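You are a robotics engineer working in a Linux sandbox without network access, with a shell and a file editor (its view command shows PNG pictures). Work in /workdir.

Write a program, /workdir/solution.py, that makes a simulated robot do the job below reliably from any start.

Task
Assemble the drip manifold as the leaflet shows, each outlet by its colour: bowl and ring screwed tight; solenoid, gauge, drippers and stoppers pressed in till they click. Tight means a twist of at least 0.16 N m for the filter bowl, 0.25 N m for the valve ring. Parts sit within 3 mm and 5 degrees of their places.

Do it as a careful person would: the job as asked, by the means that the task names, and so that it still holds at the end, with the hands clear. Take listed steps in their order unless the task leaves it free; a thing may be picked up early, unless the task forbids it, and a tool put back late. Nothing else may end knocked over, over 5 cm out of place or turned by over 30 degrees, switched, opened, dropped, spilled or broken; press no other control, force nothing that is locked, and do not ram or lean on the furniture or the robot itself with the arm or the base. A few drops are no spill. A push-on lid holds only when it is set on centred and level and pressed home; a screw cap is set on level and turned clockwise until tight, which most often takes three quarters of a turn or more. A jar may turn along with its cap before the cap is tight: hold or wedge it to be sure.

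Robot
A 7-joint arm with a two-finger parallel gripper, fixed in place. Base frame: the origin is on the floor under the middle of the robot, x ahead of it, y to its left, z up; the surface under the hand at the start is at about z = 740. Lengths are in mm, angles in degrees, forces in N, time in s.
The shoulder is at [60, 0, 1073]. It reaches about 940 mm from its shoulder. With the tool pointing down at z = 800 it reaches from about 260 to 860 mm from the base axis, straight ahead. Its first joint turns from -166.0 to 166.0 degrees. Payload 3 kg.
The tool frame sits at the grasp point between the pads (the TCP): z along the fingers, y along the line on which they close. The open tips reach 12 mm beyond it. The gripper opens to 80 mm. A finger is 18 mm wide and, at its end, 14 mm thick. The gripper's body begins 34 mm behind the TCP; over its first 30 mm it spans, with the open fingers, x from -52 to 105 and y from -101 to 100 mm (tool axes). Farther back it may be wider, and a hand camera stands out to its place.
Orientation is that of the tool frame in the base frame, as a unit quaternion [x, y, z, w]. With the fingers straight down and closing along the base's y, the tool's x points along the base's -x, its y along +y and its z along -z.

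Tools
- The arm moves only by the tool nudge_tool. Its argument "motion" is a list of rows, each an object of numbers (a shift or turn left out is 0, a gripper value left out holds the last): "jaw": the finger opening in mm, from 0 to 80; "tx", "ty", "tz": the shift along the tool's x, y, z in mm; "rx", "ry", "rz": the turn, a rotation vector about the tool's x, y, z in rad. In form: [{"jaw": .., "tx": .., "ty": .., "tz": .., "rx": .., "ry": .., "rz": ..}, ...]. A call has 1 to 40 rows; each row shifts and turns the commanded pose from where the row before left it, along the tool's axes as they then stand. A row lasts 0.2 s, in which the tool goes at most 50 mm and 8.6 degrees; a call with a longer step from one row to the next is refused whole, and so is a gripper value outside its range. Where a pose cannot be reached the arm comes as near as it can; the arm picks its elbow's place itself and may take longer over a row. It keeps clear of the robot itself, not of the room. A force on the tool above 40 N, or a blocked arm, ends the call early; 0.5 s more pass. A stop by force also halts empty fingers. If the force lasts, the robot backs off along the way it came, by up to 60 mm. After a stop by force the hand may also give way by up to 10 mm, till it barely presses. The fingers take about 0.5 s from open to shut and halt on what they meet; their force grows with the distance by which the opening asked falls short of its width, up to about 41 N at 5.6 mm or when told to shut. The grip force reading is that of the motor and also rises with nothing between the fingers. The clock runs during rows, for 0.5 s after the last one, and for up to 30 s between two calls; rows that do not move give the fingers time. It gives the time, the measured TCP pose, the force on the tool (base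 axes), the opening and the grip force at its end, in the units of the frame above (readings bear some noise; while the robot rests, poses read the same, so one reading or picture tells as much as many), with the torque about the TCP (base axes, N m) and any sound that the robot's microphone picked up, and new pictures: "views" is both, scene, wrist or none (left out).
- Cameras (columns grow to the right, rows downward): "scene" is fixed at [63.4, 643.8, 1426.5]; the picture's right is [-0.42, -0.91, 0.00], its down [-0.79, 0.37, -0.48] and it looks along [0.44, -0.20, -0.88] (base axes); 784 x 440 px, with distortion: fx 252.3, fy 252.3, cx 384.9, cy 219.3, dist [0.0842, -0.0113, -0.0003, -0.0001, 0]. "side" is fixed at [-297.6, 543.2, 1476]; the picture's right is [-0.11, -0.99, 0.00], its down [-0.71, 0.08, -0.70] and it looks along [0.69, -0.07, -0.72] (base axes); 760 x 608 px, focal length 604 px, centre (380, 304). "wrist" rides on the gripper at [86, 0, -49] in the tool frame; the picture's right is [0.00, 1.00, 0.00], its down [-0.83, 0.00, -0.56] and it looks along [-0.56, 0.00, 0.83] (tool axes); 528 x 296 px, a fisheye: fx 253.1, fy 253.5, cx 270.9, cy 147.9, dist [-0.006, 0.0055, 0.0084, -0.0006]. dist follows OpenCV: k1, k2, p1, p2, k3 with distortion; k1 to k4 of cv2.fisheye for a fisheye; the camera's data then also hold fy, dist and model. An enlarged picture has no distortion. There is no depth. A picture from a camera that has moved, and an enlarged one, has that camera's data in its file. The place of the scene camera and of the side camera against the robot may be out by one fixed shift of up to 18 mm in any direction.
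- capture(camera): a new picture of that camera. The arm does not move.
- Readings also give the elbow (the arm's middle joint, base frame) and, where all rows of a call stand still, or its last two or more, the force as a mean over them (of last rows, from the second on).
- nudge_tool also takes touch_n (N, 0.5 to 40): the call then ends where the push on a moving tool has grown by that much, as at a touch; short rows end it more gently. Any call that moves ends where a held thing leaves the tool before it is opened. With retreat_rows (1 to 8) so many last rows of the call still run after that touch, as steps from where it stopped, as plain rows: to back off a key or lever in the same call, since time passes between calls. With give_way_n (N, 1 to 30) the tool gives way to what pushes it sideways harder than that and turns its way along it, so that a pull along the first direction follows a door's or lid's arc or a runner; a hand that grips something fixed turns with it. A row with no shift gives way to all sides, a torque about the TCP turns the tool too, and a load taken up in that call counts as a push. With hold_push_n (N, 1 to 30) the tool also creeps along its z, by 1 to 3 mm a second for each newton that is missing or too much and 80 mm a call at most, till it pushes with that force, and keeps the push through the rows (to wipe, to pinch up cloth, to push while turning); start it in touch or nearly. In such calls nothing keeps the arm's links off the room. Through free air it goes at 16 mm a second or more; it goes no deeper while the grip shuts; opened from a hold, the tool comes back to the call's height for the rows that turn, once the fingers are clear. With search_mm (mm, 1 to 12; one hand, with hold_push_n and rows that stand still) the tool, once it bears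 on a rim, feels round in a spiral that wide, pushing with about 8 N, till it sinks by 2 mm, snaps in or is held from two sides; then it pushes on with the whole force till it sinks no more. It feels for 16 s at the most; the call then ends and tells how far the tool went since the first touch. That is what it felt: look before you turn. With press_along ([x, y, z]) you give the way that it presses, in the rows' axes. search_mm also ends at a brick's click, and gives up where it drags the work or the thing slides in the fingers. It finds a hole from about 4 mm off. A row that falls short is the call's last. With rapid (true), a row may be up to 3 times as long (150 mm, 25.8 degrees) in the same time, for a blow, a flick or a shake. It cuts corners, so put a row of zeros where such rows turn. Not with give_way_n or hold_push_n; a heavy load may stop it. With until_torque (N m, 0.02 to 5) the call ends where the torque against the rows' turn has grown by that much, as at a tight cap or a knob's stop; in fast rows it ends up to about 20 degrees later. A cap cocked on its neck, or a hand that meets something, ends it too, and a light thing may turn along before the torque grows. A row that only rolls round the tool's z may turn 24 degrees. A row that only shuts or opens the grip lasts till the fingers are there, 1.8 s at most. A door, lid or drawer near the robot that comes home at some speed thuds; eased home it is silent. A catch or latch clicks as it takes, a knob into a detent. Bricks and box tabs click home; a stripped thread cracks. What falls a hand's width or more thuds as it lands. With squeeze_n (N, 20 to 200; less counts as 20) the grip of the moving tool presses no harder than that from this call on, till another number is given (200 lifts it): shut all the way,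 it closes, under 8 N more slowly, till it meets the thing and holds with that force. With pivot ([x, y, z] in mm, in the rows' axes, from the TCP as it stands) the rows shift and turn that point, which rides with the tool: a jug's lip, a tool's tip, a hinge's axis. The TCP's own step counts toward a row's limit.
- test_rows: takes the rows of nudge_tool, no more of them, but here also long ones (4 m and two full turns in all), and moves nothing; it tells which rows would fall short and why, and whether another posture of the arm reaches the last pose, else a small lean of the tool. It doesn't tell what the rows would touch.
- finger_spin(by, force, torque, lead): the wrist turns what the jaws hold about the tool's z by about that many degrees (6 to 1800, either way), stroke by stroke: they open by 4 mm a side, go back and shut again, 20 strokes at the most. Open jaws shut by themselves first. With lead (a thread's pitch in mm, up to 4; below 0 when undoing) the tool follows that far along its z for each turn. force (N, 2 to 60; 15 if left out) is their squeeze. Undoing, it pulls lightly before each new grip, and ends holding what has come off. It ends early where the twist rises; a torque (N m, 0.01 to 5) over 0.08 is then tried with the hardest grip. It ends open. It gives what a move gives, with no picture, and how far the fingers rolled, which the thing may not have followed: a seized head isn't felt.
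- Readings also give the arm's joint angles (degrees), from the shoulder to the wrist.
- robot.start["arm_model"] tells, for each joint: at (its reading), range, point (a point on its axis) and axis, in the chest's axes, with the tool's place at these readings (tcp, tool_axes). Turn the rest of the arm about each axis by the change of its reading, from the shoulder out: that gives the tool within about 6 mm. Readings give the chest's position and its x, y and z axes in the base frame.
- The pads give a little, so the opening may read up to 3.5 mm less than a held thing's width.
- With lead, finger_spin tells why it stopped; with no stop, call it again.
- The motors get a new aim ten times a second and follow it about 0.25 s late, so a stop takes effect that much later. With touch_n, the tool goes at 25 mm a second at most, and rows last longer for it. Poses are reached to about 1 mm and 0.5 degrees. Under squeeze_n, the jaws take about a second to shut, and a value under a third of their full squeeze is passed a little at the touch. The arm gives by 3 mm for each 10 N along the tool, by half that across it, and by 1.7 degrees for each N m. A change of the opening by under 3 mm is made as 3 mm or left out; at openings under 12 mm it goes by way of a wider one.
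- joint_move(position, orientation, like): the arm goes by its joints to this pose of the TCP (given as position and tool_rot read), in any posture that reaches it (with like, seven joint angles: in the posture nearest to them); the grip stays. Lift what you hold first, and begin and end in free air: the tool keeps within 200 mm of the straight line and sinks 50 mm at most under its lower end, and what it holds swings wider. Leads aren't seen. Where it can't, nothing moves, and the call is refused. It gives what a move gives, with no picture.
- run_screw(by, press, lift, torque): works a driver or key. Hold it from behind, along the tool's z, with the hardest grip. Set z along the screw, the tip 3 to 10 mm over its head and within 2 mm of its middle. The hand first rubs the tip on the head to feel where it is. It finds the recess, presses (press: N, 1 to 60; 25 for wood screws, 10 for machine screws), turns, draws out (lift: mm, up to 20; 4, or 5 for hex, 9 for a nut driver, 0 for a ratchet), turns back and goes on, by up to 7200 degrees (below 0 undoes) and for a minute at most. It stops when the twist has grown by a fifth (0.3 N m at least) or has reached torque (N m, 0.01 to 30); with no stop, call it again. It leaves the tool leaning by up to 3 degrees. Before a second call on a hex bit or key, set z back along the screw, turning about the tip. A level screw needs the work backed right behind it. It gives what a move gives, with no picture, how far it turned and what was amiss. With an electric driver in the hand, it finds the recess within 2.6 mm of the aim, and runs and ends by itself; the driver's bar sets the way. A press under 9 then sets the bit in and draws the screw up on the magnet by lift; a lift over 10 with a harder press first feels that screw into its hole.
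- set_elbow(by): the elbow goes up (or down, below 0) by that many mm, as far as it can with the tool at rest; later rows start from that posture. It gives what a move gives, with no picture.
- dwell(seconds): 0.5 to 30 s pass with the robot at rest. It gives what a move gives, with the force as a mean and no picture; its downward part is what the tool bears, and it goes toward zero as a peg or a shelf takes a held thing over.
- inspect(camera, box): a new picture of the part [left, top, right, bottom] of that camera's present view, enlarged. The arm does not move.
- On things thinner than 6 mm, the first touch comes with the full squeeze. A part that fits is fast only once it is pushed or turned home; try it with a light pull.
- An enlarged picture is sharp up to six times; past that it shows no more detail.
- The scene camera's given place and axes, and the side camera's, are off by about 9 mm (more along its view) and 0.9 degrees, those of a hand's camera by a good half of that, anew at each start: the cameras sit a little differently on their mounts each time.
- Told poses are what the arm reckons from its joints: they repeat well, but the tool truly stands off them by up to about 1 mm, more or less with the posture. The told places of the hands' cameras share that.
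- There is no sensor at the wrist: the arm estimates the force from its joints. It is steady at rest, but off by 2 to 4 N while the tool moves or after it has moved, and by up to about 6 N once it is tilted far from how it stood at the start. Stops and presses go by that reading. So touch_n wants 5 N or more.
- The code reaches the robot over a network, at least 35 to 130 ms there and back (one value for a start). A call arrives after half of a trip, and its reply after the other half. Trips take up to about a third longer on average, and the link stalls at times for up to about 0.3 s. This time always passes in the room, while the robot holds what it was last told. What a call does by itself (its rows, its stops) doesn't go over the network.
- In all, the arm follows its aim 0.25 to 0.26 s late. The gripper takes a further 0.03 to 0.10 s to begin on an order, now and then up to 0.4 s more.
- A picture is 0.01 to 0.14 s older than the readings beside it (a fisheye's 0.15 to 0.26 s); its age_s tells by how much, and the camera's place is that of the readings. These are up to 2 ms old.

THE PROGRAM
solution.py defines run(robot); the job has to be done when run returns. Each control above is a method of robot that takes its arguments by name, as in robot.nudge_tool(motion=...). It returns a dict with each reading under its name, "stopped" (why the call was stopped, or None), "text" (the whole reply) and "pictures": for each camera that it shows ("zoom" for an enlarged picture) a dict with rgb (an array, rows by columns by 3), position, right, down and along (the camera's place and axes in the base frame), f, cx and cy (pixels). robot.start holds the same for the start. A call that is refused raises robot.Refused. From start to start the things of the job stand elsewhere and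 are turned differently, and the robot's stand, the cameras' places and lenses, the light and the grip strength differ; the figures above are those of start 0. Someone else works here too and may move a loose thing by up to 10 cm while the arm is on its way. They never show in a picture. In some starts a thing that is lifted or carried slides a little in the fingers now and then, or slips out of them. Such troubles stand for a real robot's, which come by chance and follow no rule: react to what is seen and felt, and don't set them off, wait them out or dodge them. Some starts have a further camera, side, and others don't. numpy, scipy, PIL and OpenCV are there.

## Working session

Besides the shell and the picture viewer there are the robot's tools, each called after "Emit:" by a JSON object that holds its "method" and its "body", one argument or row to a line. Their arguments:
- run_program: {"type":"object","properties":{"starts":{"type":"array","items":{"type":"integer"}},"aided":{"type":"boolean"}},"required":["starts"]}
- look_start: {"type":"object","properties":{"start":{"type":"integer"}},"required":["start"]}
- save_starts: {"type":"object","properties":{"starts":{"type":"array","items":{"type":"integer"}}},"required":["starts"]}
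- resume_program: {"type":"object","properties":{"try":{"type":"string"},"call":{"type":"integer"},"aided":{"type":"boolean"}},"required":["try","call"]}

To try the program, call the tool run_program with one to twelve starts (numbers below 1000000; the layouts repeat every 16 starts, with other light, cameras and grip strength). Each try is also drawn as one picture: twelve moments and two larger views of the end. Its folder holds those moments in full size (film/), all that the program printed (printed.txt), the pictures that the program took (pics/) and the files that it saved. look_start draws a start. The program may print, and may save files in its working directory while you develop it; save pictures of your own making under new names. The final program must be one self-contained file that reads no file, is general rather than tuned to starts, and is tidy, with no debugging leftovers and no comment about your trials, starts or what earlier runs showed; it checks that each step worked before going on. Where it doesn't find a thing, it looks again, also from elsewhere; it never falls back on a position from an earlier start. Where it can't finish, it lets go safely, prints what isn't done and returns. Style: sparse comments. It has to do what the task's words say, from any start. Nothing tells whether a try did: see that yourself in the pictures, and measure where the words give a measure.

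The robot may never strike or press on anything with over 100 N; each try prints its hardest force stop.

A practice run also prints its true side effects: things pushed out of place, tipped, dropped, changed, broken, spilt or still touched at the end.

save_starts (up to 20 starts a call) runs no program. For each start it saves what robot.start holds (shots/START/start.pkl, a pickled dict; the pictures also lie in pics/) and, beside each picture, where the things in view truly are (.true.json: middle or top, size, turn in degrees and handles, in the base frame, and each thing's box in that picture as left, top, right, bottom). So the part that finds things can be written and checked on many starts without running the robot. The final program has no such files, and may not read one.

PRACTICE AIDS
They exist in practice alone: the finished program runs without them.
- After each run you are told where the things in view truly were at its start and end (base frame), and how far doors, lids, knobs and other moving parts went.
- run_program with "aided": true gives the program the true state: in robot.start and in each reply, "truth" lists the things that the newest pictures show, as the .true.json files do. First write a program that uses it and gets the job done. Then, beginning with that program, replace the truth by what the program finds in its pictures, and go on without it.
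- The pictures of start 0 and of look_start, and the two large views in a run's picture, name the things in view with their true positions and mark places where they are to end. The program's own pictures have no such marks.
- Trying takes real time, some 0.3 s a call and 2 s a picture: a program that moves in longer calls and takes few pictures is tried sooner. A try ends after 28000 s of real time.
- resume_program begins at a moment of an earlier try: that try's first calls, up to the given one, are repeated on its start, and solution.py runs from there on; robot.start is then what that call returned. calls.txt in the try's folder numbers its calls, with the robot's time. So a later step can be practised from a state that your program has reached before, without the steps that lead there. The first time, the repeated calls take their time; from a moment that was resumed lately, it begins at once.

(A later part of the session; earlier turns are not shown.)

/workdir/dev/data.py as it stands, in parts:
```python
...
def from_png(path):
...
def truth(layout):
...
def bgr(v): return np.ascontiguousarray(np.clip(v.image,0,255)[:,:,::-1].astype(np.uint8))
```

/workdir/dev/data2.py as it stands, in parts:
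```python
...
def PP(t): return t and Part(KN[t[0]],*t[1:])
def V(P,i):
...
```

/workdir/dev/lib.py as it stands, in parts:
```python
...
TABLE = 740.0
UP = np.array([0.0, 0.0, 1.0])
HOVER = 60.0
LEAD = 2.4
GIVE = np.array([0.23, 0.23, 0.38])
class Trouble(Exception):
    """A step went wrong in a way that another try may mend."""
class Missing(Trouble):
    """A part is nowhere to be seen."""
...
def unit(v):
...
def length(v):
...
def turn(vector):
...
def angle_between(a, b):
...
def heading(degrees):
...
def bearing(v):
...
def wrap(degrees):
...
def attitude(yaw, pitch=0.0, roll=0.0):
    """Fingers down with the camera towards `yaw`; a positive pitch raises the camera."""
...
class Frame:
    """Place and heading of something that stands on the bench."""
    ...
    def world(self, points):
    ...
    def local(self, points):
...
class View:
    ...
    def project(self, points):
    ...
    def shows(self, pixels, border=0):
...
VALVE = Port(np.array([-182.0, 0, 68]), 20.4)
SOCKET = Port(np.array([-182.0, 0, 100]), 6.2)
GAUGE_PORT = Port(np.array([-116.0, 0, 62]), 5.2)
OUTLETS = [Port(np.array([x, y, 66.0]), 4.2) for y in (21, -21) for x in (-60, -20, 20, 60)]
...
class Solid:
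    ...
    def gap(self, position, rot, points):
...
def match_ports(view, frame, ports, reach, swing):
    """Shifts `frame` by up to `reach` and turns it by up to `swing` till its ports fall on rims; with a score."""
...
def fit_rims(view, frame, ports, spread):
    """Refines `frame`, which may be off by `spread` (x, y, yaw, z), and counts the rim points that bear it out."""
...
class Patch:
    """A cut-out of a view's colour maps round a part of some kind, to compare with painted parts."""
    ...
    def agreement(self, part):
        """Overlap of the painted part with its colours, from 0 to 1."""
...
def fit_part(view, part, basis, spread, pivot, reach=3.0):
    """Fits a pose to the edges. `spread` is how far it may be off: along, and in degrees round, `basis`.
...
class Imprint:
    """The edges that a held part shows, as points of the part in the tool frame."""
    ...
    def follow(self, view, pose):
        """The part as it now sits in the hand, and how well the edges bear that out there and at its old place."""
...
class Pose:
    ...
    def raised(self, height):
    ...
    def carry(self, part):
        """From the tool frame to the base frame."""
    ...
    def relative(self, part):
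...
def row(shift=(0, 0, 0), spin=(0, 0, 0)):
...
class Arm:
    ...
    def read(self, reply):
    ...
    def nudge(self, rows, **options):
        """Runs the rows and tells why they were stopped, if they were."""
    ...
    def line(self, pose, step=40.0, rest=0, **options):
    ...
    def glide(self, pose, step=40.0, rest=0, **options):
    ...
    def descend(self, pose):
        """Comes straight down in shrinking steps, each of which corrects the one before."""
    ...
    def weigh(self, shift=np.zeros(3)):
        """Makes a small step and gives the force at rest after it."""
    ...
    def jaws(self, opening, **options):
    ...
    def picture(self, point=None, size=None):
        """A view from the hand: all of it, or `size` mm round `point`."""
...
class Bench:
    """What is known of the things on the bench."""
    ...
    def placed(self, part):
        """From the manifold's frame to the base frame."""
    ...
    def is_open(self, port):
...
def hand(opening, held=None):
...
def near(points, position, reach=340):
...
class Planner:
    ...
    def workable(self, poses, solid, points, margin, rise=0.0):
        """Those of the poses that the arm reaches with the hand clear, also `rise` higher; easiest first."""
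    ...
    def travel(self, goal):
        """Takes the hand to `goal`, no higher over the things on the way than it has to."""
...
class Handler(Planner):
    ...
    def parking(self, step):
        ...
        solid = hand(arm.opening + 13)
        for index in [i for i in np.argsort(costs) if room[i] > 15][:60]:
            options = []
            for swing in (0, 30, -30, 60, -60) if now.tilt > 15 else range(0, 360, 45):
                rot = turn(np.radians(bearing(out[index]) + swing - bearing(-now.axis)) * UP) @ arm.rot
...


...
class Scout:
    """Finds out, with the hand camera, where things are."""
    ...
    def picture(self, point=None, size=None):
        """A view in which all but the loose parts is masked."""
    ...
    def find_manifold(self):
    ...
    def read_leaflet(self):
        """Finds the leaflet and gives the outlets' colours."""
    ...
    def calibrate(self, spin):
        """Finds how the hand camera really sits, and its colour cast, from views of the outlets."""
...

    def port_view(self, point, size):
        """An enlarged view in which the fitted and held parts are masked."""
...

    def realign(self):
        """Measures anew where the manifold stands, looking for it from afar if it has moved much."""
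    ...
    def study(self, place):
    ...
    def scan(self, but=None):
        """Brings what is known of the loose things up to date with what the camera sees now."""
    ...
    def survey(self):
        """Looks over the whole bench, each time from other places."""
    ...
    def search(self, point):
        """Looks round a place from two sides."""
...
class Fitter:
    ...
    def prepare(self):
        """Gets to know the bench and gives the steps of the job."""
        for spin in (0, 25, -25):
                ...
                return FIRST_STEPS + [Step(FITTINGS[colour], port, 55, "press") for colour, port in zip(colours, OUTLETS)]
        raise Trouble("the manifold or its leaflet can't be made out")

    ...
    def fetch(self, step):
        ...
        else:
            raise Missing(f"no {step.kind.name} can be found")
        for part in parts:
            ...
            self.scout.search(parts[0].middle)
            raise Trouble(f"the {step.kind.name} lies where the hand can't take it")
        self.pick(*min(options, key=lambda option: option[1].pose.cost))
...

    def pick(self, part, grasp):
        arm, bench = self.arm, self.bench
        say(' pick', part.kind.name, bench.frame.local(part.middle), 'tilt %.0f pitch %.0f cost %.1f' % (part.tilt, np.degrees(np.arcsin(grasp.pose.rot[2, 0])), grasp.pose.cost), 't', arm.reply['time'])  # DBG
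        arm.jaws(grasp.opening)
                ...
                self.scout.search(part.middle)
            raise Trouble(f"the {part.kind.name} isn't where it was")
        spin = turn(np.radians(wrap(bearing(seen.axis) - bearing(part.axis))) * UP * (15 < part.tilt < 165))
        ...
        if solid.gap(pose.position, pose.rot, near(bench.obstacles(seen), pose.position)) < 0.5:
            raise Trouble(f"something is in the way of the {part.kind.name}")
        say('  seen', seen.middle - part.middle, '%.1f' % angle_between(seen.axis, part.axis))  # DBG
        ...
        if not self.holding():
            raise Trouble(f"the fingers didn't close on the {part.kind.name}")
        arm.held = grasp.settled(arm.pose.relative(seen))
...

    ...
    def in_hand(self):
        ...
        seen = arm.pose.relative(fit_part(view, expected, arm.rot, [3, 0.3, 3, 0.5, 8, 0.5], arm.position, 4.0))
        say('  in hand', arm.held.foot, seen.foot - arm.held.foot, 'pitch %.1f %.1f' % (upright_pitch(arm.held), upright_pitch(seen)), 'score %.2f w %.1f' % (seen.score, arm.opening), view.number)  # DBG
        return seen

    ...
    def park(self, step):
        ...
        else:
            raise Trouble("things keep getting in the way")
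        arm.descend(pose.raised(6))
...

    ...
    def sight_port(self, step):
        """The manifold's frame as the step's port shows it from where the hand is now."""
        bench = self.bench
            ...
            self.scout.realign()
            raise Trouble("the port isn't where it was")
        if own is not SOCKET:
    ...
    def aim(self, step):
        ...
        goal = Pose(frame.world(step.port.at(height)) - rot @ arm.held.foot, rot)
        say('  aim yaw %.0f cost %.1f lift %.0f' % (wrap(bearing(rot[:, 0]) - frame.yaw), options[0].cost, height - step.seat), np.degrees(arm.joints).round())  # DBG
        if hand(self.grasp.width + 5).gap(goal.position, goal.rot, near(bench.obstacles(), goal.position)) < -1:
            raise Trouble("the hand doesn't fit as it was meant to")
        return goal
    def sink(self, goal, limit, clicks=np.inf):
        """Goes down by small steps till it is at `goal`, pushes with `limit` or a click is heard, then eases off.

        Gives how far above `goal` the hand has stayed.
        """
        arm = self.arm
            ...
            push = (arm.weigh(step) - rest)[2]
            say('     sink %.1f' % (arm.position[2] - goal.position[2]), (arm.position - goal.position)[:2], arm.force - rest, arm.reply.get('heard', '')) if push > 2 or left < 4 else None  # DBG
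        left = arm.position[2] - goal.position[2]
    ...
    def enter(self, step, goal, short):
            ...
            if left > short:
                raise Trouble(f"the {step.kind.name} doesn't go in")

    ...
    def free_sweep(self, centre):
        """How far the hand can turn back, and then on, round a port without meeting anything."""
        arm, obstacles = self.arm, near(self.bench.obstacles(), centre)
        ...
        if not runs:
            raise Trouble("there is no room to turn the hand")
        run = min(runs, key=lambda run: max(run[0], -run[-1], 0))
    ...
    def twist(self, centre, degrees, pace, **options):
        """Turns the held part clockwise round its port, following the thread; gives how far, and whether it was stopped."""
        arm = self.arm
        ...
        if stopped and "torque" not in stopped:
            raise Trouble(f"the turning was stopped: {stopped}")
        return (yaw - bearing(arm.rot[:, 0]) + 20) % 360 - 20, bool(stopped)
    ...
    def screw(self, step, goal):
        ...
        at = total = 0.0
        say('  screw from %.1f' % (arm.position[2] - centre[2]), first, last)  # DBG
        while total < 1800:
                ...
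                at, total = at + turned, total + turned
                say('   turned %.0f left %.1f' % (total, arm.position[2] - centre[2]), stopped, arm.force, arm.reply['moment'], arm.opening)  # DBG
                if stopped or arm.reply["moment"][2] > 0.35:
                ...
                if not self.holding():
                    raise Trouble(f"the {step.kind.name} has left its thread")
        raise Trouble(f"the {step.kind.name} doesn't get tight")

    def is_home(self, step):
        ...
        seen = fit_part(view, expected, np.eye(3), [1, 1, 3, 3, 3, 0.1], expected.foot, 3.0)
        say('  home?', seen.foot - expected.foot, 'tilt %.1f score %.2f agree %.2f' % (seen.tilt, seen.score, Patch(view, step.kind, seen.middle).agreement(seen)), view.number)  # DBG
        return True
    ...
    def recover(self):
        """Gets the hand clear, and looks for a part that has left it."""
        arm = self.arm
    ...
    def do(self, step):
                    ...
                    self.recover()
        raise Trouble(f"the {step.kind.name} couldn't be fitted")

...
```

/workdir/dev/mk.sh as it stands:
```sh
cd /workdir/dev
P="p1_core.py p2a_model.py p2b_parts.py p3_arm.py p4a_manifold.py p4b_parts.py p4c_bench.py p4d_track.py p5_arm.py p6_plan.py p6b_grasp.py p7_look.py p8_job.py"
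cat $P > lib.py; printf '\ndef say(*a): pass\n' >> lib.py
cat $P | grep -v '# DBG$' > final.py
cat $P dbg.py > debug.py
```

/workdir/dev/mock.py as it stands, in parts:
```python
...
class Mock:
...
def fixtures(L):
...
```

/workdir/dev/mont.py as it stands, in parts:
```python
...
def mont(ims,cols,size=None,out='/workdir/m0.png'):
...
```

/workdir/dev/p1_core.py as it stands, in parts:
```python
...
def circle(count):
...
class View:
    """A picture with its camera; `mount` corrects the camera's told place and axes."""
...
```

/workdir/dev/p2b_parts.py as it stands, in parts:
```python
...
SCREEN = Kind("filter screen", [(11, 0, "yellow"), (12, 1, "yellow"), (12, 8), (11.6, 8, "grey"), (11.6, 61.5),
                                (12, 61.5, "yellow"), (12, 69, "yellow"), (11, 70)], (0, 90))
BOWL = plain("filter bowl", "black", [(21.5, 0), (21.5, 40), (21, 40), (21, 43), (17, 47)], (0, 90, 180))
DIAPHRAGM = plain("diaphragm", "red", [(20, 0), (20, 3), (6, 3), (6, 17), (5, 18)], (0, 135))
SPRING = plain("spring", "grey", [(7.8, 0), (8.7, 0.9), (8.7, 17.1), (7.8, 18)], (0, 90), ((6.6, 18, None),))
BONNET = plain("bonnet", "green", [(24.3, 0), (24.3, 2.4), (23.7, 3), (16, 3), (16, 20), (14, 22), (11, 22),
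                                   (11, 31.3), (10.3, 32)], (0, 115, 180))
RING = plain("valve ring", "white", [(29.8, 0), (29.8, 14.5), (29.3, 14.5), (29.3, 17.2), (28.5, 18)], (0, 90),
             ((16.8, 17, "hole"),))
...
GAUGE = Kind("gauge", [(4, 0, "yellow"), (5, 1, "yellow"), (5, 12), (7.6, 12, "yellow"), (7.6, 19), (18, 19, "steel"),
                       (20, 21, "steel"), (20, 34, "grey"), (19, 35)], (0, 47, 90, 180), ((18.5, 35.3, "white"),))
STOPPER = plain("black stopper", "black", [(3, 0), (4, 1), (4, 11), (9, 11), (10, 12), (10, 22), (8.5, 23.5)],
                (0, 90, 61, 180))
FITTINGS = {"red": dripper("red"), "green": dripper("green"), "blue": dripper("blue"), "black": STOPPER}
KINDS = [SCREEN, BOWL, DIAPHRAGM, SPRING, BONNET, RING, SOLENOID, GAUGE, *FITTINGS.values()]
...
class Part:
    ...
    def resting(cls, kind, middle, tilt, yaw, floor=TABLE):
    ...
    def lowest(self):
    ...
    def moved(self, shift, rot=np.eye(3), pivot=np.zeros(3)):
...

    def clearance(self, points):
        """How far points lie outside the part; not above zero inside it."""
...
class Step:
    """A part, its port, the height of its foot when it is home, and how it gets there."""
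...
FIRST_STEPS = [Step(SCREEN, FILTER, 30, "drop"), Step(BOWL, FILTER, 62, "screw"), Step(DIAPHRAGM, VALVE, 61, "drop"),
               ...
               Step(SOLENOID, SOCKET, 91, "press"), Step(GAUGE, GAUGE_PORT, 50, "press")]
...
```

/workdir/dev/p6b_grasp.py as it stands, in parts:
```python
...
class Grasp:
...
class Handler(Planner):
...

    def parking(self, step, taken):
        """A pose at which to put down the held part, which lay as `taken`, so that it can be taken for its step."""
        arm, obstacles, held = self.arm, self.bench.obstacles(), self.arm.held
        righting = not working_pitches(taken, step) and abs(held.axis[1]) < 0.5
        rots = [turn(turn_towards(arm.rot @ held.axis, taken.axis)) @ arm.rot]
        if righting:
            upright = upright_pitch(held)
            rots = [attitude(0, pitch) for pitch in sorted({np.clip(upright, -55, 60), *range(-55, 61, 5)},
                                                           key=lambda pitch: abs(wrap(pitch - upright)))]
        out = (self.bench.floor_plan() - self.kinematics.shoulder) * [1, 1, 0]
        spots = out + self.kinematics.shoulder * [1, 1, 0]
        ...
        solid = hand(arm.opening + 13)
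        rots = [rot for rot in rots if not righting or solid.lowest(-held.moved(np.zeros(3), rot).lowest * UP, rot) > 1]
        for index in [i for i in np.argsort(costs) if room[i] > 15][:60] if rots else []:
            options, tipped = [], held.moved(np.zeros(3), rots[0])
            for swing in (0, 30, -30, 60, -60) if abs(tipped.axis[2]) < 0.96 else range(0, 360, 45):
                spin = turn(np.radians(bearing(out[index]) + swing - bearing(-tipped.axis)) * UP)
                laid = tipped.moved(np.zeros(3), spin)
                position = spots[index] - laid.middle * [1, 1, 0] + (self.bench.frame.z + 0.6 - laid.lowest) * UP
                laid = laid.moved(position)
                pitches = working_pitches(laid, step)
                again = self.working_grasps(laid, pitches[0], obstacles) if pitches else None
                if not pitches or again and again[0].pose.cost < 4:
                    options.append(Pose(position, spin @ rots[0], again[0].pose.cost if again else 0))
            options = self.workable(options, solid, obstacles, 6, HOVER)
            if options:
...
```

```bash
cd /workdir/dev && python - <<'E'
def sub(f,a,b,n=1):
    s=open(f).read(); assert s.count(a)>=1,(f,a); open(f,'w').write(s.replace(a,b,n))
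f='p6b_grasp.py'
sub(f,'''    def parking(self, step, taken):
        """A pose at which to put down the held part, which lay as `taken`, so that it can be taken for its step."""
        arm, obstacles, held = self.arm, self.bench.obstacles(), self.arm.held
        righting = not working_pitches(taken, step) and abs(held.axis[1]) < 0.5
        rots = [turn(turn_towards(arm.rot @ held.axis, taken.axis)) @ arm.rot]
        if righting:
            upright = upright_pitch(held)
            rots = [attitude(0, pitch) for pitch in sorted({np.clip(upright, -55, 60), *range(-55, 61, 5)},
                                                           key=lambda pitch: abs(wrap(pitch - upright)))]
''','''    def righted(self):
        """The tool's attitude at which the held part is as upright as it can be put down."""
        held, solid = self.arm.held, hand(self.arm.opening + 13)
        upright = upright_pitch(held)
        rots = [attitude(0, pitch) for pitch in sorted([np.clip(upright, -55, 60), *range(-54, 61, 3)],
                                                       key=lambda pitch: abs(wrap(pitch - upright)))]
        return next((rot for rot in rots if solid.lowest(-held.turned(rot).lowest * UP, rot) > 0.5), self.arm.rot)

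    def parking(self, step, grasp):
        """A pose at which to put the held part down so that it can be taken again for its step."""
        arm, obstacles, held = self.arm, self.bench.obstacles(), self.arm.held
        righting = not working_pitches(grasp.pose.carry(held), step) and abs(held.axis[1]) < 0.5
        rot = self.righted() if righting else grasp.pose.rot
        tipped = held.turned(rot)
''')
sub(f,'''        rots = [rot for rot in rots if not righting or solid.lowest(-held.moved(np.zeros(3), rot).lowest * UP, rot) > 1]
        for index in [i for i in np.argsort(costs) if room[i] > 15][:60] if rots else []:
            options, tipped = [], held.moved(np.zeros(3), rots[0])
''','''        for index in [i for i in np.argsort(costs) if room[i] > 15][:60]:
            options = []
''')
sub(f,'''                laid = tipped.moved(np.zeros(3), spin)
''','''                laid = tipped.turned(spin)
''')
sub(f,'''                pitches = working_pitches(laid, step)
                again = self.working_grasps(laid, pitches[0], obstacles) if pitches else None
                if not pitches or again and again[0].pose.cost < 4:
                    options.append(Pose(position, spin @ rots[0], again[0].pose.cost if again else 0))
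''','''                cost = 0
                for pitch in [] if righting else working_pitches(laid, step)[:1]:
                    cost = min((again.pose.cost for again in self.working_grasps(laid, pitch, obstacles)), default=np.inf)
                if cost < 4:
                    options.append(Pose(position, spin @ rot, cost))
''')
sub('p2b_parts.py','''    def clearance(self, points):''','''    def turned(self, rot):
        return self.moved(np.zeros(3), rot)

    def clearance(self, points):''')
sub('p7_look.py','''    def port_view(self, point, size):''','''    def close_up(self, part):
        return self.arm.picture(part.middle, 1.4 * max(part.kind.height, 2 * part.kind.radius) + 25)

    def port_view(self, point, size):''')
E
cat > p8_job.py <<'E'


# ---------------------------------------------------------------- doing the job

class Fitter:
    def __init__(self, robot):
        self.arm, self.bench = Arm(robot), Bench()
        self.planner = Handler(self.arm, self.bench)
        self.scout = Scout(self.arm, self.bench, self.planner)
        self.grasp = self.imprint = None
        self.seated = self.fast = False
        self.misses = self.clicks = 0

    def prepare(self):
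        """Gets to know the bench and gives the steps of the job."""
        for spin in (0, 25, -25):
            with suppress(Trouble):
                self.bench.frame = self.scout.find_manifold()
                colours = self.scout.read_leaflet()
                self.scout.calibrate(spin)
                self.scout.survey()
                return FIRST_STEPS + [Step(FITTINGS[colour], port, 55, "press") for colour, port in zip(colours, OUTLETS)]
        raise Trouble("the manifold or its leaflet can't be made out")

    # -- taking parts

    def fetch(self, step):
        """Takes a part for the step, or lays one out afresh if none can go straight to its place."""
        for _ in range(4):
            parts = sorted((part for part in self.bench.loose if part.kind is step.kind), key=lambda part: -part.score)
            if parts:
                break
            self.scout.survey()
        else:
            raise Missing(f"no {step.kind.name} can be found")
        parts = [part for part in parts if part.score > parts[0].score - 0.2]
        for part in parts:
            grasp = self.planner.direct_grasp(part, step)
            if grasp:
                return self.pick(part, grasp)
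        options = [(part, grasp) for part in parts if (grasp := self.planner.any_grasp(part, step))]
        if not options:
            self.bench.loose = [part for part in self.bench.loose if part not in parts]
            self.scout.search(parts[0].middle)
            raise Trouble(f"the {step.kind.name} lies where the hand can't take it")
        self.pick(*min(options, key=lambda option: option[1].pose.cost))
        self.park(step)

    def pick(self, part, grasp):
        arm, bench = self.arm, self.bench
        say(' pick', part.kind.name, bench.frame.local(part.middle), 'tilt %.0f pitch %.0f cost %.1f' % (part.tilt, np.degrees(np.arcsin(grasp.pose.rot[2, 0])), grasp.pose.cost), 't', arm.reply['time'])  # DBG
        arm.jaws(grasp.opening)
        self.planner.travel(grasp.pose.raised(HOVER))
        self.scout.scan(but=part.middle)
        seen = self.scout.study(part.middle)
        if not (seen and seen.kind is part.kind and length(seen.middle - part.middle) < 8
                and angle_between(seen.axis, part.axis) < 15):
            if not any(other.kind is part.kind and length(other.middle - part.middle) < 130 for other in bench.loose):
                self.scout.search(part.middle)
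            raise Trouble(f"the {part.kind.name} isn't where it was")
        spin = turn(np.radians(wrap(bearing(seen.axis) - bearing(part.axis))) * UP * (15 < part.tilt < 165))
        pose = Pose(seen.middle + spin @ (grasp.pose.position - part.middle), spin @ grasp.pose.rot)
        solid = hand(grasp.opening)
        pose.position[2] += max(0, seen.lowest + 1.4 - solid.lowest(pose.position, pose.rot))
        if solid.gap(pose.position, pose.rot, near(bench.obstacles(seen), pose.position)) < 0.5:
            raise Trouble(f"something is in the way of the {part.kind.name}")
        say('  seen', seen.middle - part.middle, '%.1f' % angle_between(seen.axis, part.axis))  # DBG
        self.grip(seen, replace(grasp, pose=pose))
        bench.loose.remove(seen)
        arm.glide(arm.pose.raised(HOVER), 20)

    def grip(self, part, grasp):
        """Comes down on the part, shuts the fingers and checks that it sits in them as it was meant to."""
        arm = self.arm
        self.grasp, self.misses = grasp, 0
        arm.descend(grasp.pose)
        arm.jaws(0, squeeze_n=grasp.squeeze)
        if not self.holding():
            raise Trouble(f"the fingers didn't close on the {part.kind.name}")
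        held = grasp.settled(arm.pose.relative(part))
        expected = arm.pose.carry(held)
        view = self.scout.close_up(expected)
        ahead = heading(bearing(arm.rot[:, 0]))
        seen = fit_part(view, expected, np.column_stack([ahead, np.cross(UP, ahead), UP]), [3, 0.3, 0.2, 0.3, 0.3, 0.3], arm.position, 4.0)
        say('  in hand', held.foot, 'off %.1f score %.2f agree %.2f w %.1f' % ((seen.foot - expected.foot) @ ahead, seen.score, Patch(view, part.kind, seen.middle).agreement(seen), arm.opening), view.number)  # DBG
        arm.held, self.imprint = held, Imprint(view, arm.pose, held)

    def holding(self):
        return -4.8 < self.arm.opening - self.grasp.width < 2

    def let_go(self, room):
        self.arm.jaws(self.grasp.width + room)
        self.arm.held = None

    def park(self, step):
        arm = self.arm
        for _ in range(3):
            pose = self.planner.parking(step, self.grasp)
            self.planner.travel(pose.raised(HOVER))
            self.scout.scan()
            if hand(self.grasp.opening, arm.held).gap(pose.position, pose.rot, near(self.bench.obstacles(), pose.position)) > 3:
                break
        else:
            raise Trouble("things keep getting in the way")
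        arm.descend(pose.raised(8))
        self.sink(pose, 5)
        part = arm.pose.carry(arm.held)
        self.let_go(13)
        arm.glide(arm.pose.raised(HOVER), 20, rest=1)
        say('  parked', self.bench.frame.local(part.middle), 'tilt %.0f' % part.tilt)  # DBG
        if not self.scout.study(part.middle):
            self.scout.scan()

    # -- putting them in

    def sight_port(self, step):
        """The manifold's frame as the step's port shows it from where the hand is now."""
        bench = self.bench
        own = SOCKET if step.kind is RING else step.port
        ports = [own] + [port for port in (VALVE, GAUGE_PORT, *OUTLETS) if own is not SOCKET and port is not own
                         and bench.is_open(port) and length(port.top - own.top) < (80 if step.kind is BOWL else 60)]
        middle = bench.frame.world(np.mean([port.top for port in ports], 0))
        view = self.scout.port_view(middle, 2 * max(length(bench.frame.world(p.top) - middle) + p.radius for p in ports) + 30)
        frame, score = match_ports(view, bench.frame, ports, 6, 0)
        frame, support = fit_rims(view, frame, ports, [2, 2, 0.3, 0.1])
        say('  port', bench.frame.local(frame.world(own.top)) - own.top, 'score %.2f' % score, support, len(ports), view.number)  # DBG
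        if support < 12:
            self.scout.realign()
            raise Trouble("the port isn't where it was")
        if own is not SOCKET:
            bench.frame = replace(frame, z=bench.frame.z)
        return frame

    def aim(self, step, goal):
        """Hovers over the port, measures it and the held part, and gives the pose at which the part is in."""
        arm, bench = self.arm, self.bench
        height = bench.frame.local(goal.carry(arm.held).foot)[2]
        top = bench.frame.world(SOCKET.top if step.kind is RING else step.port.top)
        for clearance in range(50, 111, 10):
            hover = goal.raised(top[2] - bench.frame.z - height + clearance)
            camera = arm.camera(hover)
            if camera.shows(camera.project(top), 28):
                break
        self.planner.travel(hover)
        arm.held = self.imprint.follow(self.scout.close_up(arm.pose.carry(self.imprint.held)), arm.pose)
        frame = self.sight_port(step)
        rot = attitude(bearing(goal.rot[:, 0]), upright_pitch(arm.held))
        say('  aim yaw %.0f cost %.1f lift %.0f' % (wrap(bearing(rot[:, 0]) - frame.yaw), goal.cost, height - step.seat), np.degrees(arm.joints).round())  # DBG
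        goal = Pose(frame.world(step.port.at(height)) - rot @ arm.held.foot, rot)
        if hand(self.grasp.width + 5).gap(goal.position, goal.rot, near(bench.obstacles(), goal.position)) < -1:
            raise Trouble("the hand doesn't fit as it was meant to")
        return goal

    def sink(self, goal, limit, rest=None):
        """Goes down by small steps till it is at `goal`, pushes with `limit` or a click is heard, then eases off.

        Gives how far above `goal` the hand has stayed.
        """
        arm, clicks = self.arm, self.arm.clicks
        rest = arm.weigh() if rest is None else rest
        give = arm.rot @ (GIVE * (UP @ arm.rot))
        for _ in range(60):
            load, left = arm.force - rest, arm.position[2] - goal.position[2]
            if left < 0.4 or load[2] > limit or length(arm.force) > 33 or arm.clicks > clicks:
                break
            if load[2] < 3 and limit < 15:
                arm.weigh((goal.position - arm.position) * [0.7, 0.7, 0] - min(left, 3) * UP)
            else:
                aside = load * [1, 1, 0]
                arm.weigh(0.1 * unit(aside) * max(0, length(aside) - 4) - (4.5 if load[2] < 17 else 3) * give)
            say('     sink %.1f' % (arm.position[2] - goal.position[2]), (arm.position - goal.position)[:2], arm.force - rest, arm.reply.get('heard', '')) if (arm.force - rest)[2] > 3 or left < 4 else None  # DBG
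        left, push = arm.position[2] - goal.position[2], (arm.force - rest)[2]
        if push > 3:
            arm.weigh((push - 1) * give)
        return left

    def enter(self, step, goal):
        """Brings the held part down into its port, feeling for the way if it bears on a rim; gives the force at rest."""
        arm, short = self.arm, {"drop": 4.0, "press": 6.0, "screw": 10.5}[step.way]
        top = max([step.port.top[2]] + [part.at(part.kind.height)[2] for part in self.bench.fitted
                                        if length((part.foot - step.port.top)[:2]) < 1])
        arm.descend(goal.raised(top + 5 - self.bench.frame.local(goal.carry(arm.held).foot)[2]))
        rest = arm.weigh()
        left = self.sink(goal, 8, rest)
        if left > short:
            say('  SEARCH %.1f' % left)  # DBG
            arm.nudge([row()] * 2, hold_push_n=9, search_mm=5, press_along=(-UP @ arm.rot).tolist())
            left = arm.position[2] - goal.position[2]
            say('   found', arm.position - goal.position, (arm.position - goal.position) @ Frame(0, 0, bearing(arm.rot[:, 0])).axes)  # DBG
            arm.weigh(1.5 * UP)
        if left > short or not self.holding():
            self.misses += 1
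            raise Trouble(f"the {step.kind.name} doesn't go in")
        return rest

    def free_sweep(self, centre):
        """How far the hand can turn back, and then on, round a port without meeting anything."""
        arm, obstacles = self.arm, near(self.bench.obstacles(), centre)
        solid, yaw = hand(self.grasp.width + 7), bearing(arm.rot[:, 0])
        spare = np.degrees([arm.joints[6] - arm.kinematics.low[6], arm.kinematics.high[6] - arm.joints[6]]) - 12
        angles = np.arange(-int(spare[0]), spare[1], 5)
        free = [solid.gap(centre - 2 * UP, attitude(yaw - angle), obstacles) > 1 for angle in angles]
        runs = [[angle for angle, _ in run] for clear, run in itertools.groupby(zip(angles, free), key=lambda a: a[1]) if clear]
        if not runs:
            raise Trouble("there is no room to turn the hand")
        run = min(runs, key=lambda run: max(run[0], -run[-1], 0))
        return run[0], min(run[-1], run[0] + 250)

    def twist(self, centre, degrees, pace, **options):
        """Turns the held part clockwise round its port, following the thread; gives how far, and whether it was stopped."""
        arm = self.arm
        count, yaw = int(np.ceil(degrees / pace)), bearing(arm.rot[:, 0])
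        stroke = row(-UP @ arm.rot * LEAD * degrees / count / 360, -UP @ arm.rot * np.radians(degrees / count))
        stopped = arm.nudge([stroke] * count, pivot=((centre - arm.position) * [1, 1, 0] @ arm.rot).tolist(), **options)
        if stopped and "torque" not in stopped:
            raise Trouble(f"the turning was stopped: {stopped}")
        return (yaw - bearing(arm.rot[:, 0]) + 20) % 360 - 20, bool(stopped)

    def is_tight(self, centre):
        twists = []
        for _ in range(3):
            self.twist(centre, 2.5, 2.5)
            twists.append(self.arm.reply["moment"][2])
        say('   twists', twists)  # DBG
        return np.mean(twists) > 0.42

    def screw(self, step, goal):
        """Turns the held part, stroke by stroke, till it is tight."""
        arm = self.arm
        centre = goal.carry(arm.held).foot * [1, 1, 0] + goal.position[2] * UP
        arm.weigh(-1.5 * UP)
        zero = bearing(arm.rot[:, 0])
        first, last = self.free_sweep(centre)
        at = total = 0.0
        say('  screw from %.1f' % (arm.position[2] - centre[2]), first, last)  # DBG
        while total < 1800:
            if last - at > 10:
                turned, stopped = self.twist(centre, last - at, 7.5, until_torque=0.5)
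                at, total = at + turned, total + turned
                say('   turned %.0f left %.1f' % (total, arm.position[2] - centre[2]), stopped, arm.force, arm.reply['moment'][2], arm.opening)  # DBG
                if stopped or arm.reply["moment"][2] > 0.35:
                    if self.is_tight(centre):
                        return
                    at += 7.5
            else:
                level = arm.position[2]
                arm.jaws(self.grasp.width + 7)
                count = int((at - first) / 22) + 1
                arm.nudge([row(spin=UP @ arm.rot * np.radians(at - first) / count)] * count)
                arm.glide(Pose(np.array([*centre[:2], level]), attitude(zero - first)))
                arm.jaws(0)
                at = first
                if not self.holding():
                    raise Trouble(f"the {step.kind.name} has left its thread")
        raise Trouble(f"the {step.kind.name} doesn't get tight")

    def insert(self, step):
        """Carries the held part to its port and puts it in."""
        arm = self.arm
        usable = working_pitches(self.grasp.pose.carry(arm.held), step) and self.misses < 2 and abs(arm.held.axis[1]) < 0.5
        options = usable and self.planner.placings(step, arm.held, self.bench.obstacles())
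        if not options:
            return self.park(step)
        goal = self.aim(step, options[0])
        self.clicks = arm.clicks
        rest = self.enter(step, goal)
        self.seated = True
        if step.way == "screw":
            self.screw(step, goal)
        elif step.way == "press" and arm.clicks == self.clicks:
            self.sink(goal.raised(-4), 29, rest)
        self.fast = step.way != "press"
        self.withdraw()

    def withdraw(self):
        arm = self.arm
        self.let_go(5)
        arm.glide(arm.pose.raised(20), 10)
        arm.glide(arm.pose.raised(70 if arm.rot[2, 0] < -0.4 else 40), rest=1)

    # -- checking and mending

    def tamp(self, step):
        """Presses a part home from above with the fingertips."""
        arm, bench = self.arm, self.bench
        shoulder = max(height for radius, height in step.kind.profile if radius > 4.5)
        tips = bench.frame.world(step.port.at(step.seat + shoulder))
        arm.jaws(7)
        poses = [Pose(tips + 12 * UP, attitude(yaw)) for yaw in range(0, 360, 15)]
        for pose in self.planner.workable(poses, hand(7), bench.obstacles(), 2, HOVER)[:1]:
            self.planner.travel(pose.raised(HOVER))
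            arm.descend(pose.raised(12))
            rest = arm.weigh()
            self.sink(pose.raised(-3), 8, rest)
            say('  TAMP', self.sink(pose.raised(-3), 31, rest))  # DBG
            arm.glide(pose.raised(HOVER), 20, rest=1)

    def at_port(self, step):
        """The step's part as the camera sees it at its port."""
        expected = self.bench.placed(step.home)
        view = self.scout.close_up(expected)
        seen = fit_part(view, expected, np.eye(3), [0.7, 0.7, 3, 2, 2, 0.1], expected.foot, 3.0)
        say('  home?', seen.foot - expected.foot, 'tilt %.1f score %.2f agree %.2f' % (seen.tilt, seen.score, Patch(view, step.kind, seen.middle).agreement(seen)), view.number)  # DBG
        return seen

    def confirm(self, step):
        """Checks a part that has been put in, and notes it as fitted if it is."""
        self.at_port(step)
        if step.way == "press":
            if self.arm.clicks == self.clicks:
                self.tamp(step)
            self.fast = self.arm.clicks > self.clicks
        if not self.fast:
            raise Missing(f"the {step.kind.name} isn't fast")
        self.bench.fitted.append(step.home)
        if step.way == "screw":
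            with suppress(Trouble):
                self.scout.realign()

    def recover(self):
        """Gets the hand clear, and looks for a part that has left it."""
        arm = self.arm
        self.planner.shunned.append(self.planner.goal)
        arm.nudge([row()] * 3)
        lost = arm.held is not None and not self.holding()
        place = arm.position
        if arm.held is None or lost or self.seated:
            arm.held = None
            arm.jaws(max(arm.opening, self.grasp.width if self.grasp else 0) + 6)
        if arm.position[2] < TABLE + 170:
            arm.line(arm.pose.raised(HOVER), 20, rest=1)
        if lost and not self.seated:
            say('  LOST at', self.bench.frame.local(place))  # DBG
            self.scout.search(place)

    def do(self, step):
        say('==', step.kind.name, 't', self.arm.reply['time'])  # DBG
        self.seated = self.fast = False
        self.planner.shunned = []
        for _ in range(20):
            try:
                if self.seated:
                    return self.confirm(step)
                if self.arm.held is None:
                    self.fetch(step)
                else:
                    self.insert(step)
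            except Missing:
                raise
            except Trouble as trouble:
                say('  TROUBLE', trouble, 't', self.arm.reply['time'])  # DBG
                with suppress(Trouble):
                    self.recover()
        raise Trouble(f"the {step.kind.name} couldn't be fitted")

    def retire(self, step):
        """Puts down what the hand still holds and takes the hand up, clear of everything."""
        arm = self.arm
        if arm.held is not None:
            with suppress(Trouble):
                self.park(step)
        with suppress(Trouble):
            arm.line(arm.pose.raised(max(0, TABLE + 260 - arm.position[2])))


def run(robot):
    fitter, steps = Fitter(robot), list(FIRST_STEPS)
    try:
        steps = fitter.prepare()
        while steps:
            fitter.do(steps[0])
            steps.pop(0)
    except Trouble as trouble:
        print(f"Stopped, as {trouble}. Not fitted: {', '.join(step.kind.name for step in steps)}.")
    fitter.retire(steps[0] if steps else None)
E
cat > dbg.py <<'E'


# ---- DEBUG
import re as _re, time as _time, pickle as _pickle, traceback as _tb
np.set_printoptions(precision=1, suppress=True, linewidth=200)
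_log = open('log.txt', 'w')
def say(*a): print(*a, file=_log, flush=True)
def _brief(r):
    keep = [l for l in r['text'].split('\n') if not _re.match(r'(tool_rot|elbow|chest|joints allow|joint angles|stopped|truth)', l)]
    return '; '.join(keep).replace('contact_', '').replace('gripper_', '').replace('position', 'p').replace('mean force', 'mf').replace('grip_force', 'g').replace('time: ', 't')
_call = Arm.call
def _logged(self, control, **a):
    s = _call(self, control, **a)
    if (s and 'torque' not in s and 'search_mm' not in a) or (self.reply.get('heard') and 'snap' not in str(self.reply['heard'])):
        say('    CALL', control[0], len(a.get('motion', [])), _brief(self.reply)[:200], '|', (s or '')[:200])
    return s
Arm.call = _logged
_pics = open('pics.pkl', 'wb'); _n = [0]; _fit = [None]; _truth = [None]
class _Spy:
    def __init__(self, robot): self._robot = robot
    def __getattr__(self, name):
        thing = getattr(self._robot, name)
        if name not in ('capture', 'inspect'): return thing
        def spied(**a):
            r = thing(**a); t = r.get('truth'); _truth[0] = t['things'] if isinstance(t, dict) else t
            return r
        return spied
_picture = Arm.picture
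def _kept(self, point=None, size=None):
    v = _picture(self, point, size); f = _fit[0]; b = f.bench
    pic = dict(v.picture); pic['rgb'] = cv2.imencode('.jpg', np.ascontiguousarray(pic['rgb']), [cv2.IMWRITE_JPEG_QUALITY, 98, cv2.IMWRITE_JPEG_SAMPLING_FACTOR, cv2.IMWRITE_JPEG_SAMPLING_FACTOR_444])[1]
    P = lambda p: p and (p.kind.name, p.foot, p.axis, p.score, p.sight)
    F = lambda f: f and (f.x, f.y, f.yaw, f.z)
    _pickle.dump(dict(picture=pic, position=self.position, rot=self.rot, joints=self.joints, opening=self.opening, mount=self.mount, gain=self.gain, time=self.reply['time'], point=point, truth=_truth[0],
                      held=P(self.held), frame=F(b.frame), leaflet=F(b.leaflet), loose=[P(p) for p in b.loose], fitted=[P(p) for p in b.fitted], racks=b.racks.astype(np.float16), trodden=np.array(b.trodden, np.float16),
                      why='<'.join(s.name for s in _tb.extract_stack()[-2:-7:-1])), _pics); _pics.flush()
    v.number = _n[0]; _n[0] += 1
    return v
Arm.picture = _kept
_init = Fitter.__init__
def _noted(self, robot): _fit[0] = self; _init(self, _Spy(robot))
Fitter.__init__ = _noted
RESUME = None
_prepare = Fitter.prepare
def _resumed(self):
    if not RESUME: return _prepare(self)
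    with open(f'/workdir/runs/{RESUME[0]}/pics.pkl', 'rb') as f:
        for _ in range(RESUME[1] + 1): p = _pickle.load(f)
    K = {k.name: k for k in KINDS}; PP = lambda t: Part(K[t[0]], *t[1:]); a, b = self.arm, self.bench
    a.mount, a.gain, b.frame, b.leaflet, b.racks = p['mount'], p['gain'], Frame(*p['frame']), Frame(*p['leaflet']), p['racks'].astype(float)
    b.loose, b.fitted = [PP(t) for t in p['loose']], [PP(t) for t in p['fitted']]
    b.trodden = list(p['trodden'].astype(float)) if 'trodden' in p else [q.middle for q in b.loose]
    colours = 'green red blue black red blue black green'.split()
    return (FIRST_STEPS + [Step(FITTINGS[c], o, 55, 'press') for c, o in zip(colours, OUTLETS)])[len(b.fitted):][:RESUME[2]]
Fitter.prepare = _resumed
_run = run
def run(robot):
    try: _run(robot)
    except Exception: say(_tb.format_exc()); raise
    finally: say('END t', _fit[0].arm.reply['time'], 'pics', _n[0], 'cpu %.0f' % _time.process_time(), 'fitted', len(_fit[0].bench.fitted))
E
sh mk.sh; python -m pyflakes lib.py 2>&1 | head; export OMP_NUM_THREADS=1 OPENBLAS_NUM_THREADS=1
cat > t14.py <<'E'
from data2 import *
import sys,lib
for run in sys.argv[1:]:
    P=load(run); out=[]
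    lib.say=lambda *a: out.append('%s %s %s'%(a[3],a[1].round(1),a[2][6:]))
    for i,p in enumerate(P):
        if not p['why'].startswith('in_hand'): continue
        v=V(P,i)
        if 'pick' in p['why']: im=Imprint(v,v.pose,v.held); continue
        im.follow(v,v.pose); out[-1]=im.held.kind.name[-6:]+' '+out[-1]
    print(run,' | '.join(out))
E
python t14.py 016_start6 016_start33; cat t10.py | sed -n 8p
```

```text
python3.13: No module named pyflakes
016_start6 screen 37 [-0.1 -0.4 -1.2] 0.29/0.26 n384 | r bowl 44 [0.2 0.  0. ] 0.80/0.78 n395 | phragm 52 [-0.6  0.6  0. ] 0.54/0.54 n399 | spring 61 [-0.3  0.4  0.2] 0.61/0.60 n400 | bonnet 68 [-2.4  0.4 -0.2] 0.63/0.24 n388 | e ring 75 [0.2 0.  0. ] 0.70/0.69 n393 | lenoid 106 [1.2 0.  0. ] 0.37/0.17 n390 | gauge 115 [0.1 0.  0. ] 0.34/0.34 n383 | ripper 134 [0.1 0.  0.2] 0.37/0.36 n395 | ripper 141 [ 0.8  1.1 -1. ] 0.33/0.33 n379 | ripper 143 [0.2 0.  0.2] 0.39/0.38 n379 | ripper 150 [ 1.4  0.6 -0.2] 0.35/0.14 n393 | topper 158 [0.1 0.4 0. ] 0.53/0.52 n399 | ripper 172 [ 1.2  0.6 -0.2] 0.39/0.19 n386
016_start33 screen 44 [0.2 0.4 0. ] 0.72/0.72 n395 | r bowl 59 [0.1 0.4 0. ] 0.65/0.64 n367 | phragm 68 [-0.4  0.6  0.2] 0.46/0.44 n398 | spring 90 [ 0.2  0.  -0.2] 0.69/0.68 n392 | bonnet 98 [-0.6  0.  -0.2] 0.37/0.36 n396 | e ring 105 [-0.1  0.6  0. ] 0.54/0.54 n383 | lenoid 112 [0.9 0.2 0. ] 0.45/0.37 n374 | gauge 118 [-0.4  0.9 -0.5] 0.16/0.15 n372 | gauge 120 [-4.9  9.9 -1.8] 0.21/0.21 n372
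    def pick(p,g):
```

```bash
cd /workdir/dev && export OMP_NUM_THREADS=1 OPENBLAS_NUM_THREADS=1 && cat > t10.py <<'E'
from mock import *
import sys,re
B=pickle.load(open('benches.pkl','rb'))
PLAN='green red blue black red blue black green'.split()
STEPS=FIRST_STEPS+[Step(FITTINGS[c],o,55,'press') for c,o in zip(PLAN,OUTLETS)]
FALL=int(os.environ.get('FALL',0)); rng=np.random.default_rng(FALL)
def settle(q):
    rests=np.array(sorted(q.kind.rests)); tip={SCREEN:18,BOWL:38,DIAPHRAGM:72,SPRING:42,BONNET:62,RING:70,GAUGE:10,STOPPER:12}.get(q.kind,8)
    t=0 if q.tilt<tip else min(rests[1:],key=lambda r:abs(r-q.tilt))
    return Part.resting(q.kind,q.middle,t,bearing(q.axis))
for L in map(int,sys.argv[1:]):
    r=Mock(L); a=Arm(r); b=Bench(); b.frame,b.leaflet,b.racks=B[L]; b.loose=truth(L); b.trodden=[p.middle for p in b.loose]; h=Handler(a,b); t=time.time(); out=[]
    def pick(p,g):
        a.jaws(g.opening); h.travel(g.pose.raised(HOVER)); a.descend(g.pose); a.jaws(g.width); a.held=g.settled(a.pose.relative(p)); b.loose.remove(p); a.glide(a.pose.raised(HOVER))
    for st in STEPS:
        try:
            note=st.kind.name[-9:]
            if FALL:
                p=[p for p in b.loose if p.kind is st.kind][0]; b.loose.remove(p); rs=st.kind.rests; b.loose.insert(0,Part.resting(p.kind,p.middle,rs[1+(FALL-1)%(len(rs)-1)],rng.uniform(0,360))); note+=' T%.0f'%b.loose[0].tilt
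            for i in range(5):
                ps=[p for p in b.loose if p.kind is st.kind][:1 if FALL else 2]
                gs=[(p,h.direct_grasp(p,st)) for p in ps]; gs=[x for x in gs if x[1]]
                if gs: p,g=gs[0]; note+=' g%.0f'%g.pose.cost; pick(p,g); break
                p=ps[0]; g=h.any_grasp(p,st)
                if not g: raise Trouble('no grasp %s'%p.middle)
                pick(p,g); k=h.parking(st,g); h.travel(k.raised(HOVER)); a.descend(k); q=a.pose.carry(a.held); b.loose.insert(0,settle(q)); a.held=None; a.jaws(g.opening); a.glide(a.pose.raised(HOVER))
                note+=' P%.0f(%.0f,t%.0f)'%(g.pose.cost,length(q.middle-p.middle),q.tilt)
            else: raise Trouble('no direct')
            g=h.placings(st,a.held,b.obstacles())[0]; note+=' y%.0f/%.0f c%.0f'%(wrap(bearing(g.rot[:,0])-b.frame.yaw),upright_pitch(a.held),g.cost)
            h.travel(g.raised(100)); a.descend(g); a.held=None; a.glide(g.raised(60))
        except Trouble as e:
            note+=' FAIL '+str(e); a.held=None
            if p in b.loose: b.loose.remove(p)
        b.fitted.append(st.home); out.append(note)
    print(L,'%.0fs'%(time.time()-t),' | '.join(o for o in (out[:8]+out[11:12] if FALL else out) if FALL or 'FAIL' in o or re.search(r'[Pgc]([5-9]|1\d)',o)),flush=True)
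E
(python t10.py 0 11 12 > o1.txt 2>&1; FALL=3 python t10.py 1 >> o1.txt 2>&1) & (FALL=1 python t10.py 0 2; FALL=2 python t10.py 4) > o2.txt 2>&1; wait; cat o1.txt o2.txt
```

```text
0 48s 
11 33s solenoid P6(304,t90) g1 y60/-45 c1 | n dripper FAIL no grasp [ 442. -239.  750.]
12 29s solenoid P8(243,t90) g2 y60/-45 c1
1 60s er screen T90 P0(73,t90) g2 y90/-45 c1 | lter bowl T90 P5(86,t8) g0 y60/0 c0 | diaphragm T135 P18(228,t53) g0 y50/0 c1 | spring T90 P1(58,t90) g1 y70/-45 c2 | bonnet T115 P28(218,t68) P10(31,t27) g0 y50/0 c0 | alve ring T90 P4(68,t11) g0 y40/0 c1 | solenoid T0 g2 y70/-12 c0 | gauge T180 P26(638,t91) g1 y40/-45 c1 | k stopper T180 P27(440,t100) g1 y40/-45 c2
0 59s er screen T90 P3(323,t90) g2 y60/-45 c1 | lter bowl T90 P6(333,t8) g1 y50/0 c0 | diaphragm T135 P26(417,t88) P14(11,t46) g1 y60/0 c1 | spring T90 g3 y60/-50 c2 | bonnet T115 P13(334,t45) g1 y50/0 c0 | alve ring T90 P3(93,t11) g0 y30/0 c1 | solenoid T0 g0 y60/0 c0 | gauge T47 g0 y40/-47 c0 | k stopper T90 g6 y40/-45 c2
2 48s er screen T90 P1(407,t90) g3 y50/-45 c1 | lter bowl T90 P4(64,t0) g0 y-130/0 c0 | diaphragm T135 P15(22,t53) g0 y40/0 c1 | spring T90 g1 y40/-45 c2 | bonnet T115 P12(68,t23) g0 y40/0 c0 | alve ring T90 P11(73,t31) g0 y40/0 c1 | solenoid T0 g0 y40/0 c0 | gauge T47 g0 y40/-47 c1 | k stopper T90 P1(426,t90) g1 y10/-45 c2
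4 56s er screen T90 P3(113,t90) g2 y60/-45 c1 | lter bowl T180 P27(403,t78) P5(42,t0) g0 y50/0 c0 | diaphragm T135 P14(26,t46) g0 y40/0 c1 | spring T90 P0(279,t90) g1 y50/-45 c2 | bonnet T180 P26(24,t91) P9(8,t23) g1 y40/0 c0 | alve ring T90 P8(54,t23) g0 y40/0 c1 | solenoid T0 g0 y40/0 c0 | gauge T90 g2 y40/-50 c1 | k stopper T61 g0 y10/-46 c2
```

```bash
cd /workdir/dev && export OMP_NUM_THREADS=1 OPENBLAS_NUM_THREADS=1 && python - <<'E'
from mock import *
B=pickle.load(open('benches.pkl','rb'))
L=11; r=Mock(L); a=Arm(r); b=Bench(); b.frame,b.leaflet,b.racks=B[L]; b.loose=truth(L); h=Handler(a,b)
for t in fixtures(L).values(): print(t['name'],t.get('centre'),t.get('size'),t.get('yaw'))
p=[p for p in b.loose if length(p.middle[:2]-[442,-239])<5][0]; print(p.kind.name,p.middle,p.axis)
im=np.full((600,600,3),255,np.uint8)
def px(q): return (int(300-(q[1]-p.middle[1])*2),int(300-(q[0]-p.middle[0])*2))
for q in b.obstacles(p): cv2.circle(im,px(q),2,(0,int(min(255,(q[2]-740)*4)),200),-1)
for q in p.skin: cv2.circle(im,px(q),2,(0,160,0),-1)
ims=[im]
for f in glob.glob('/workdir/shots/11/pics/000_s*.png')+glob.glob('/workdir/shots/107/pics/000_side.png'):
    v=View(from_png(f)); u=v.project(p.middle).astype(int); ims.append(cv2.resize(bgr(v)[max(0,u[1]-60):u[1]+60,u[0]-60:u[0]+60],(600,600),interpolation=cv2.INTER_CUBIC))
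mont(ims[:3],3,450)
E
```

```text
green dripper [ 442. -239.  750.] [ 0.05 -1.    0.  ]
```

View /workdir/m0.png

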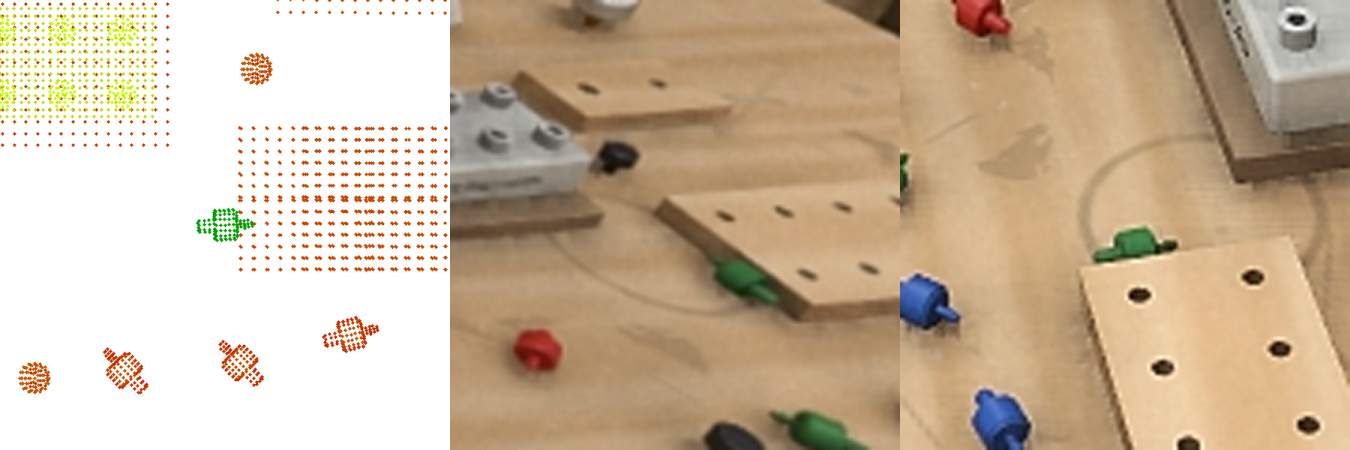

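```bash
cd /workdir/dev && cp debug.py ../solution.py
```

```text
(no output)
```

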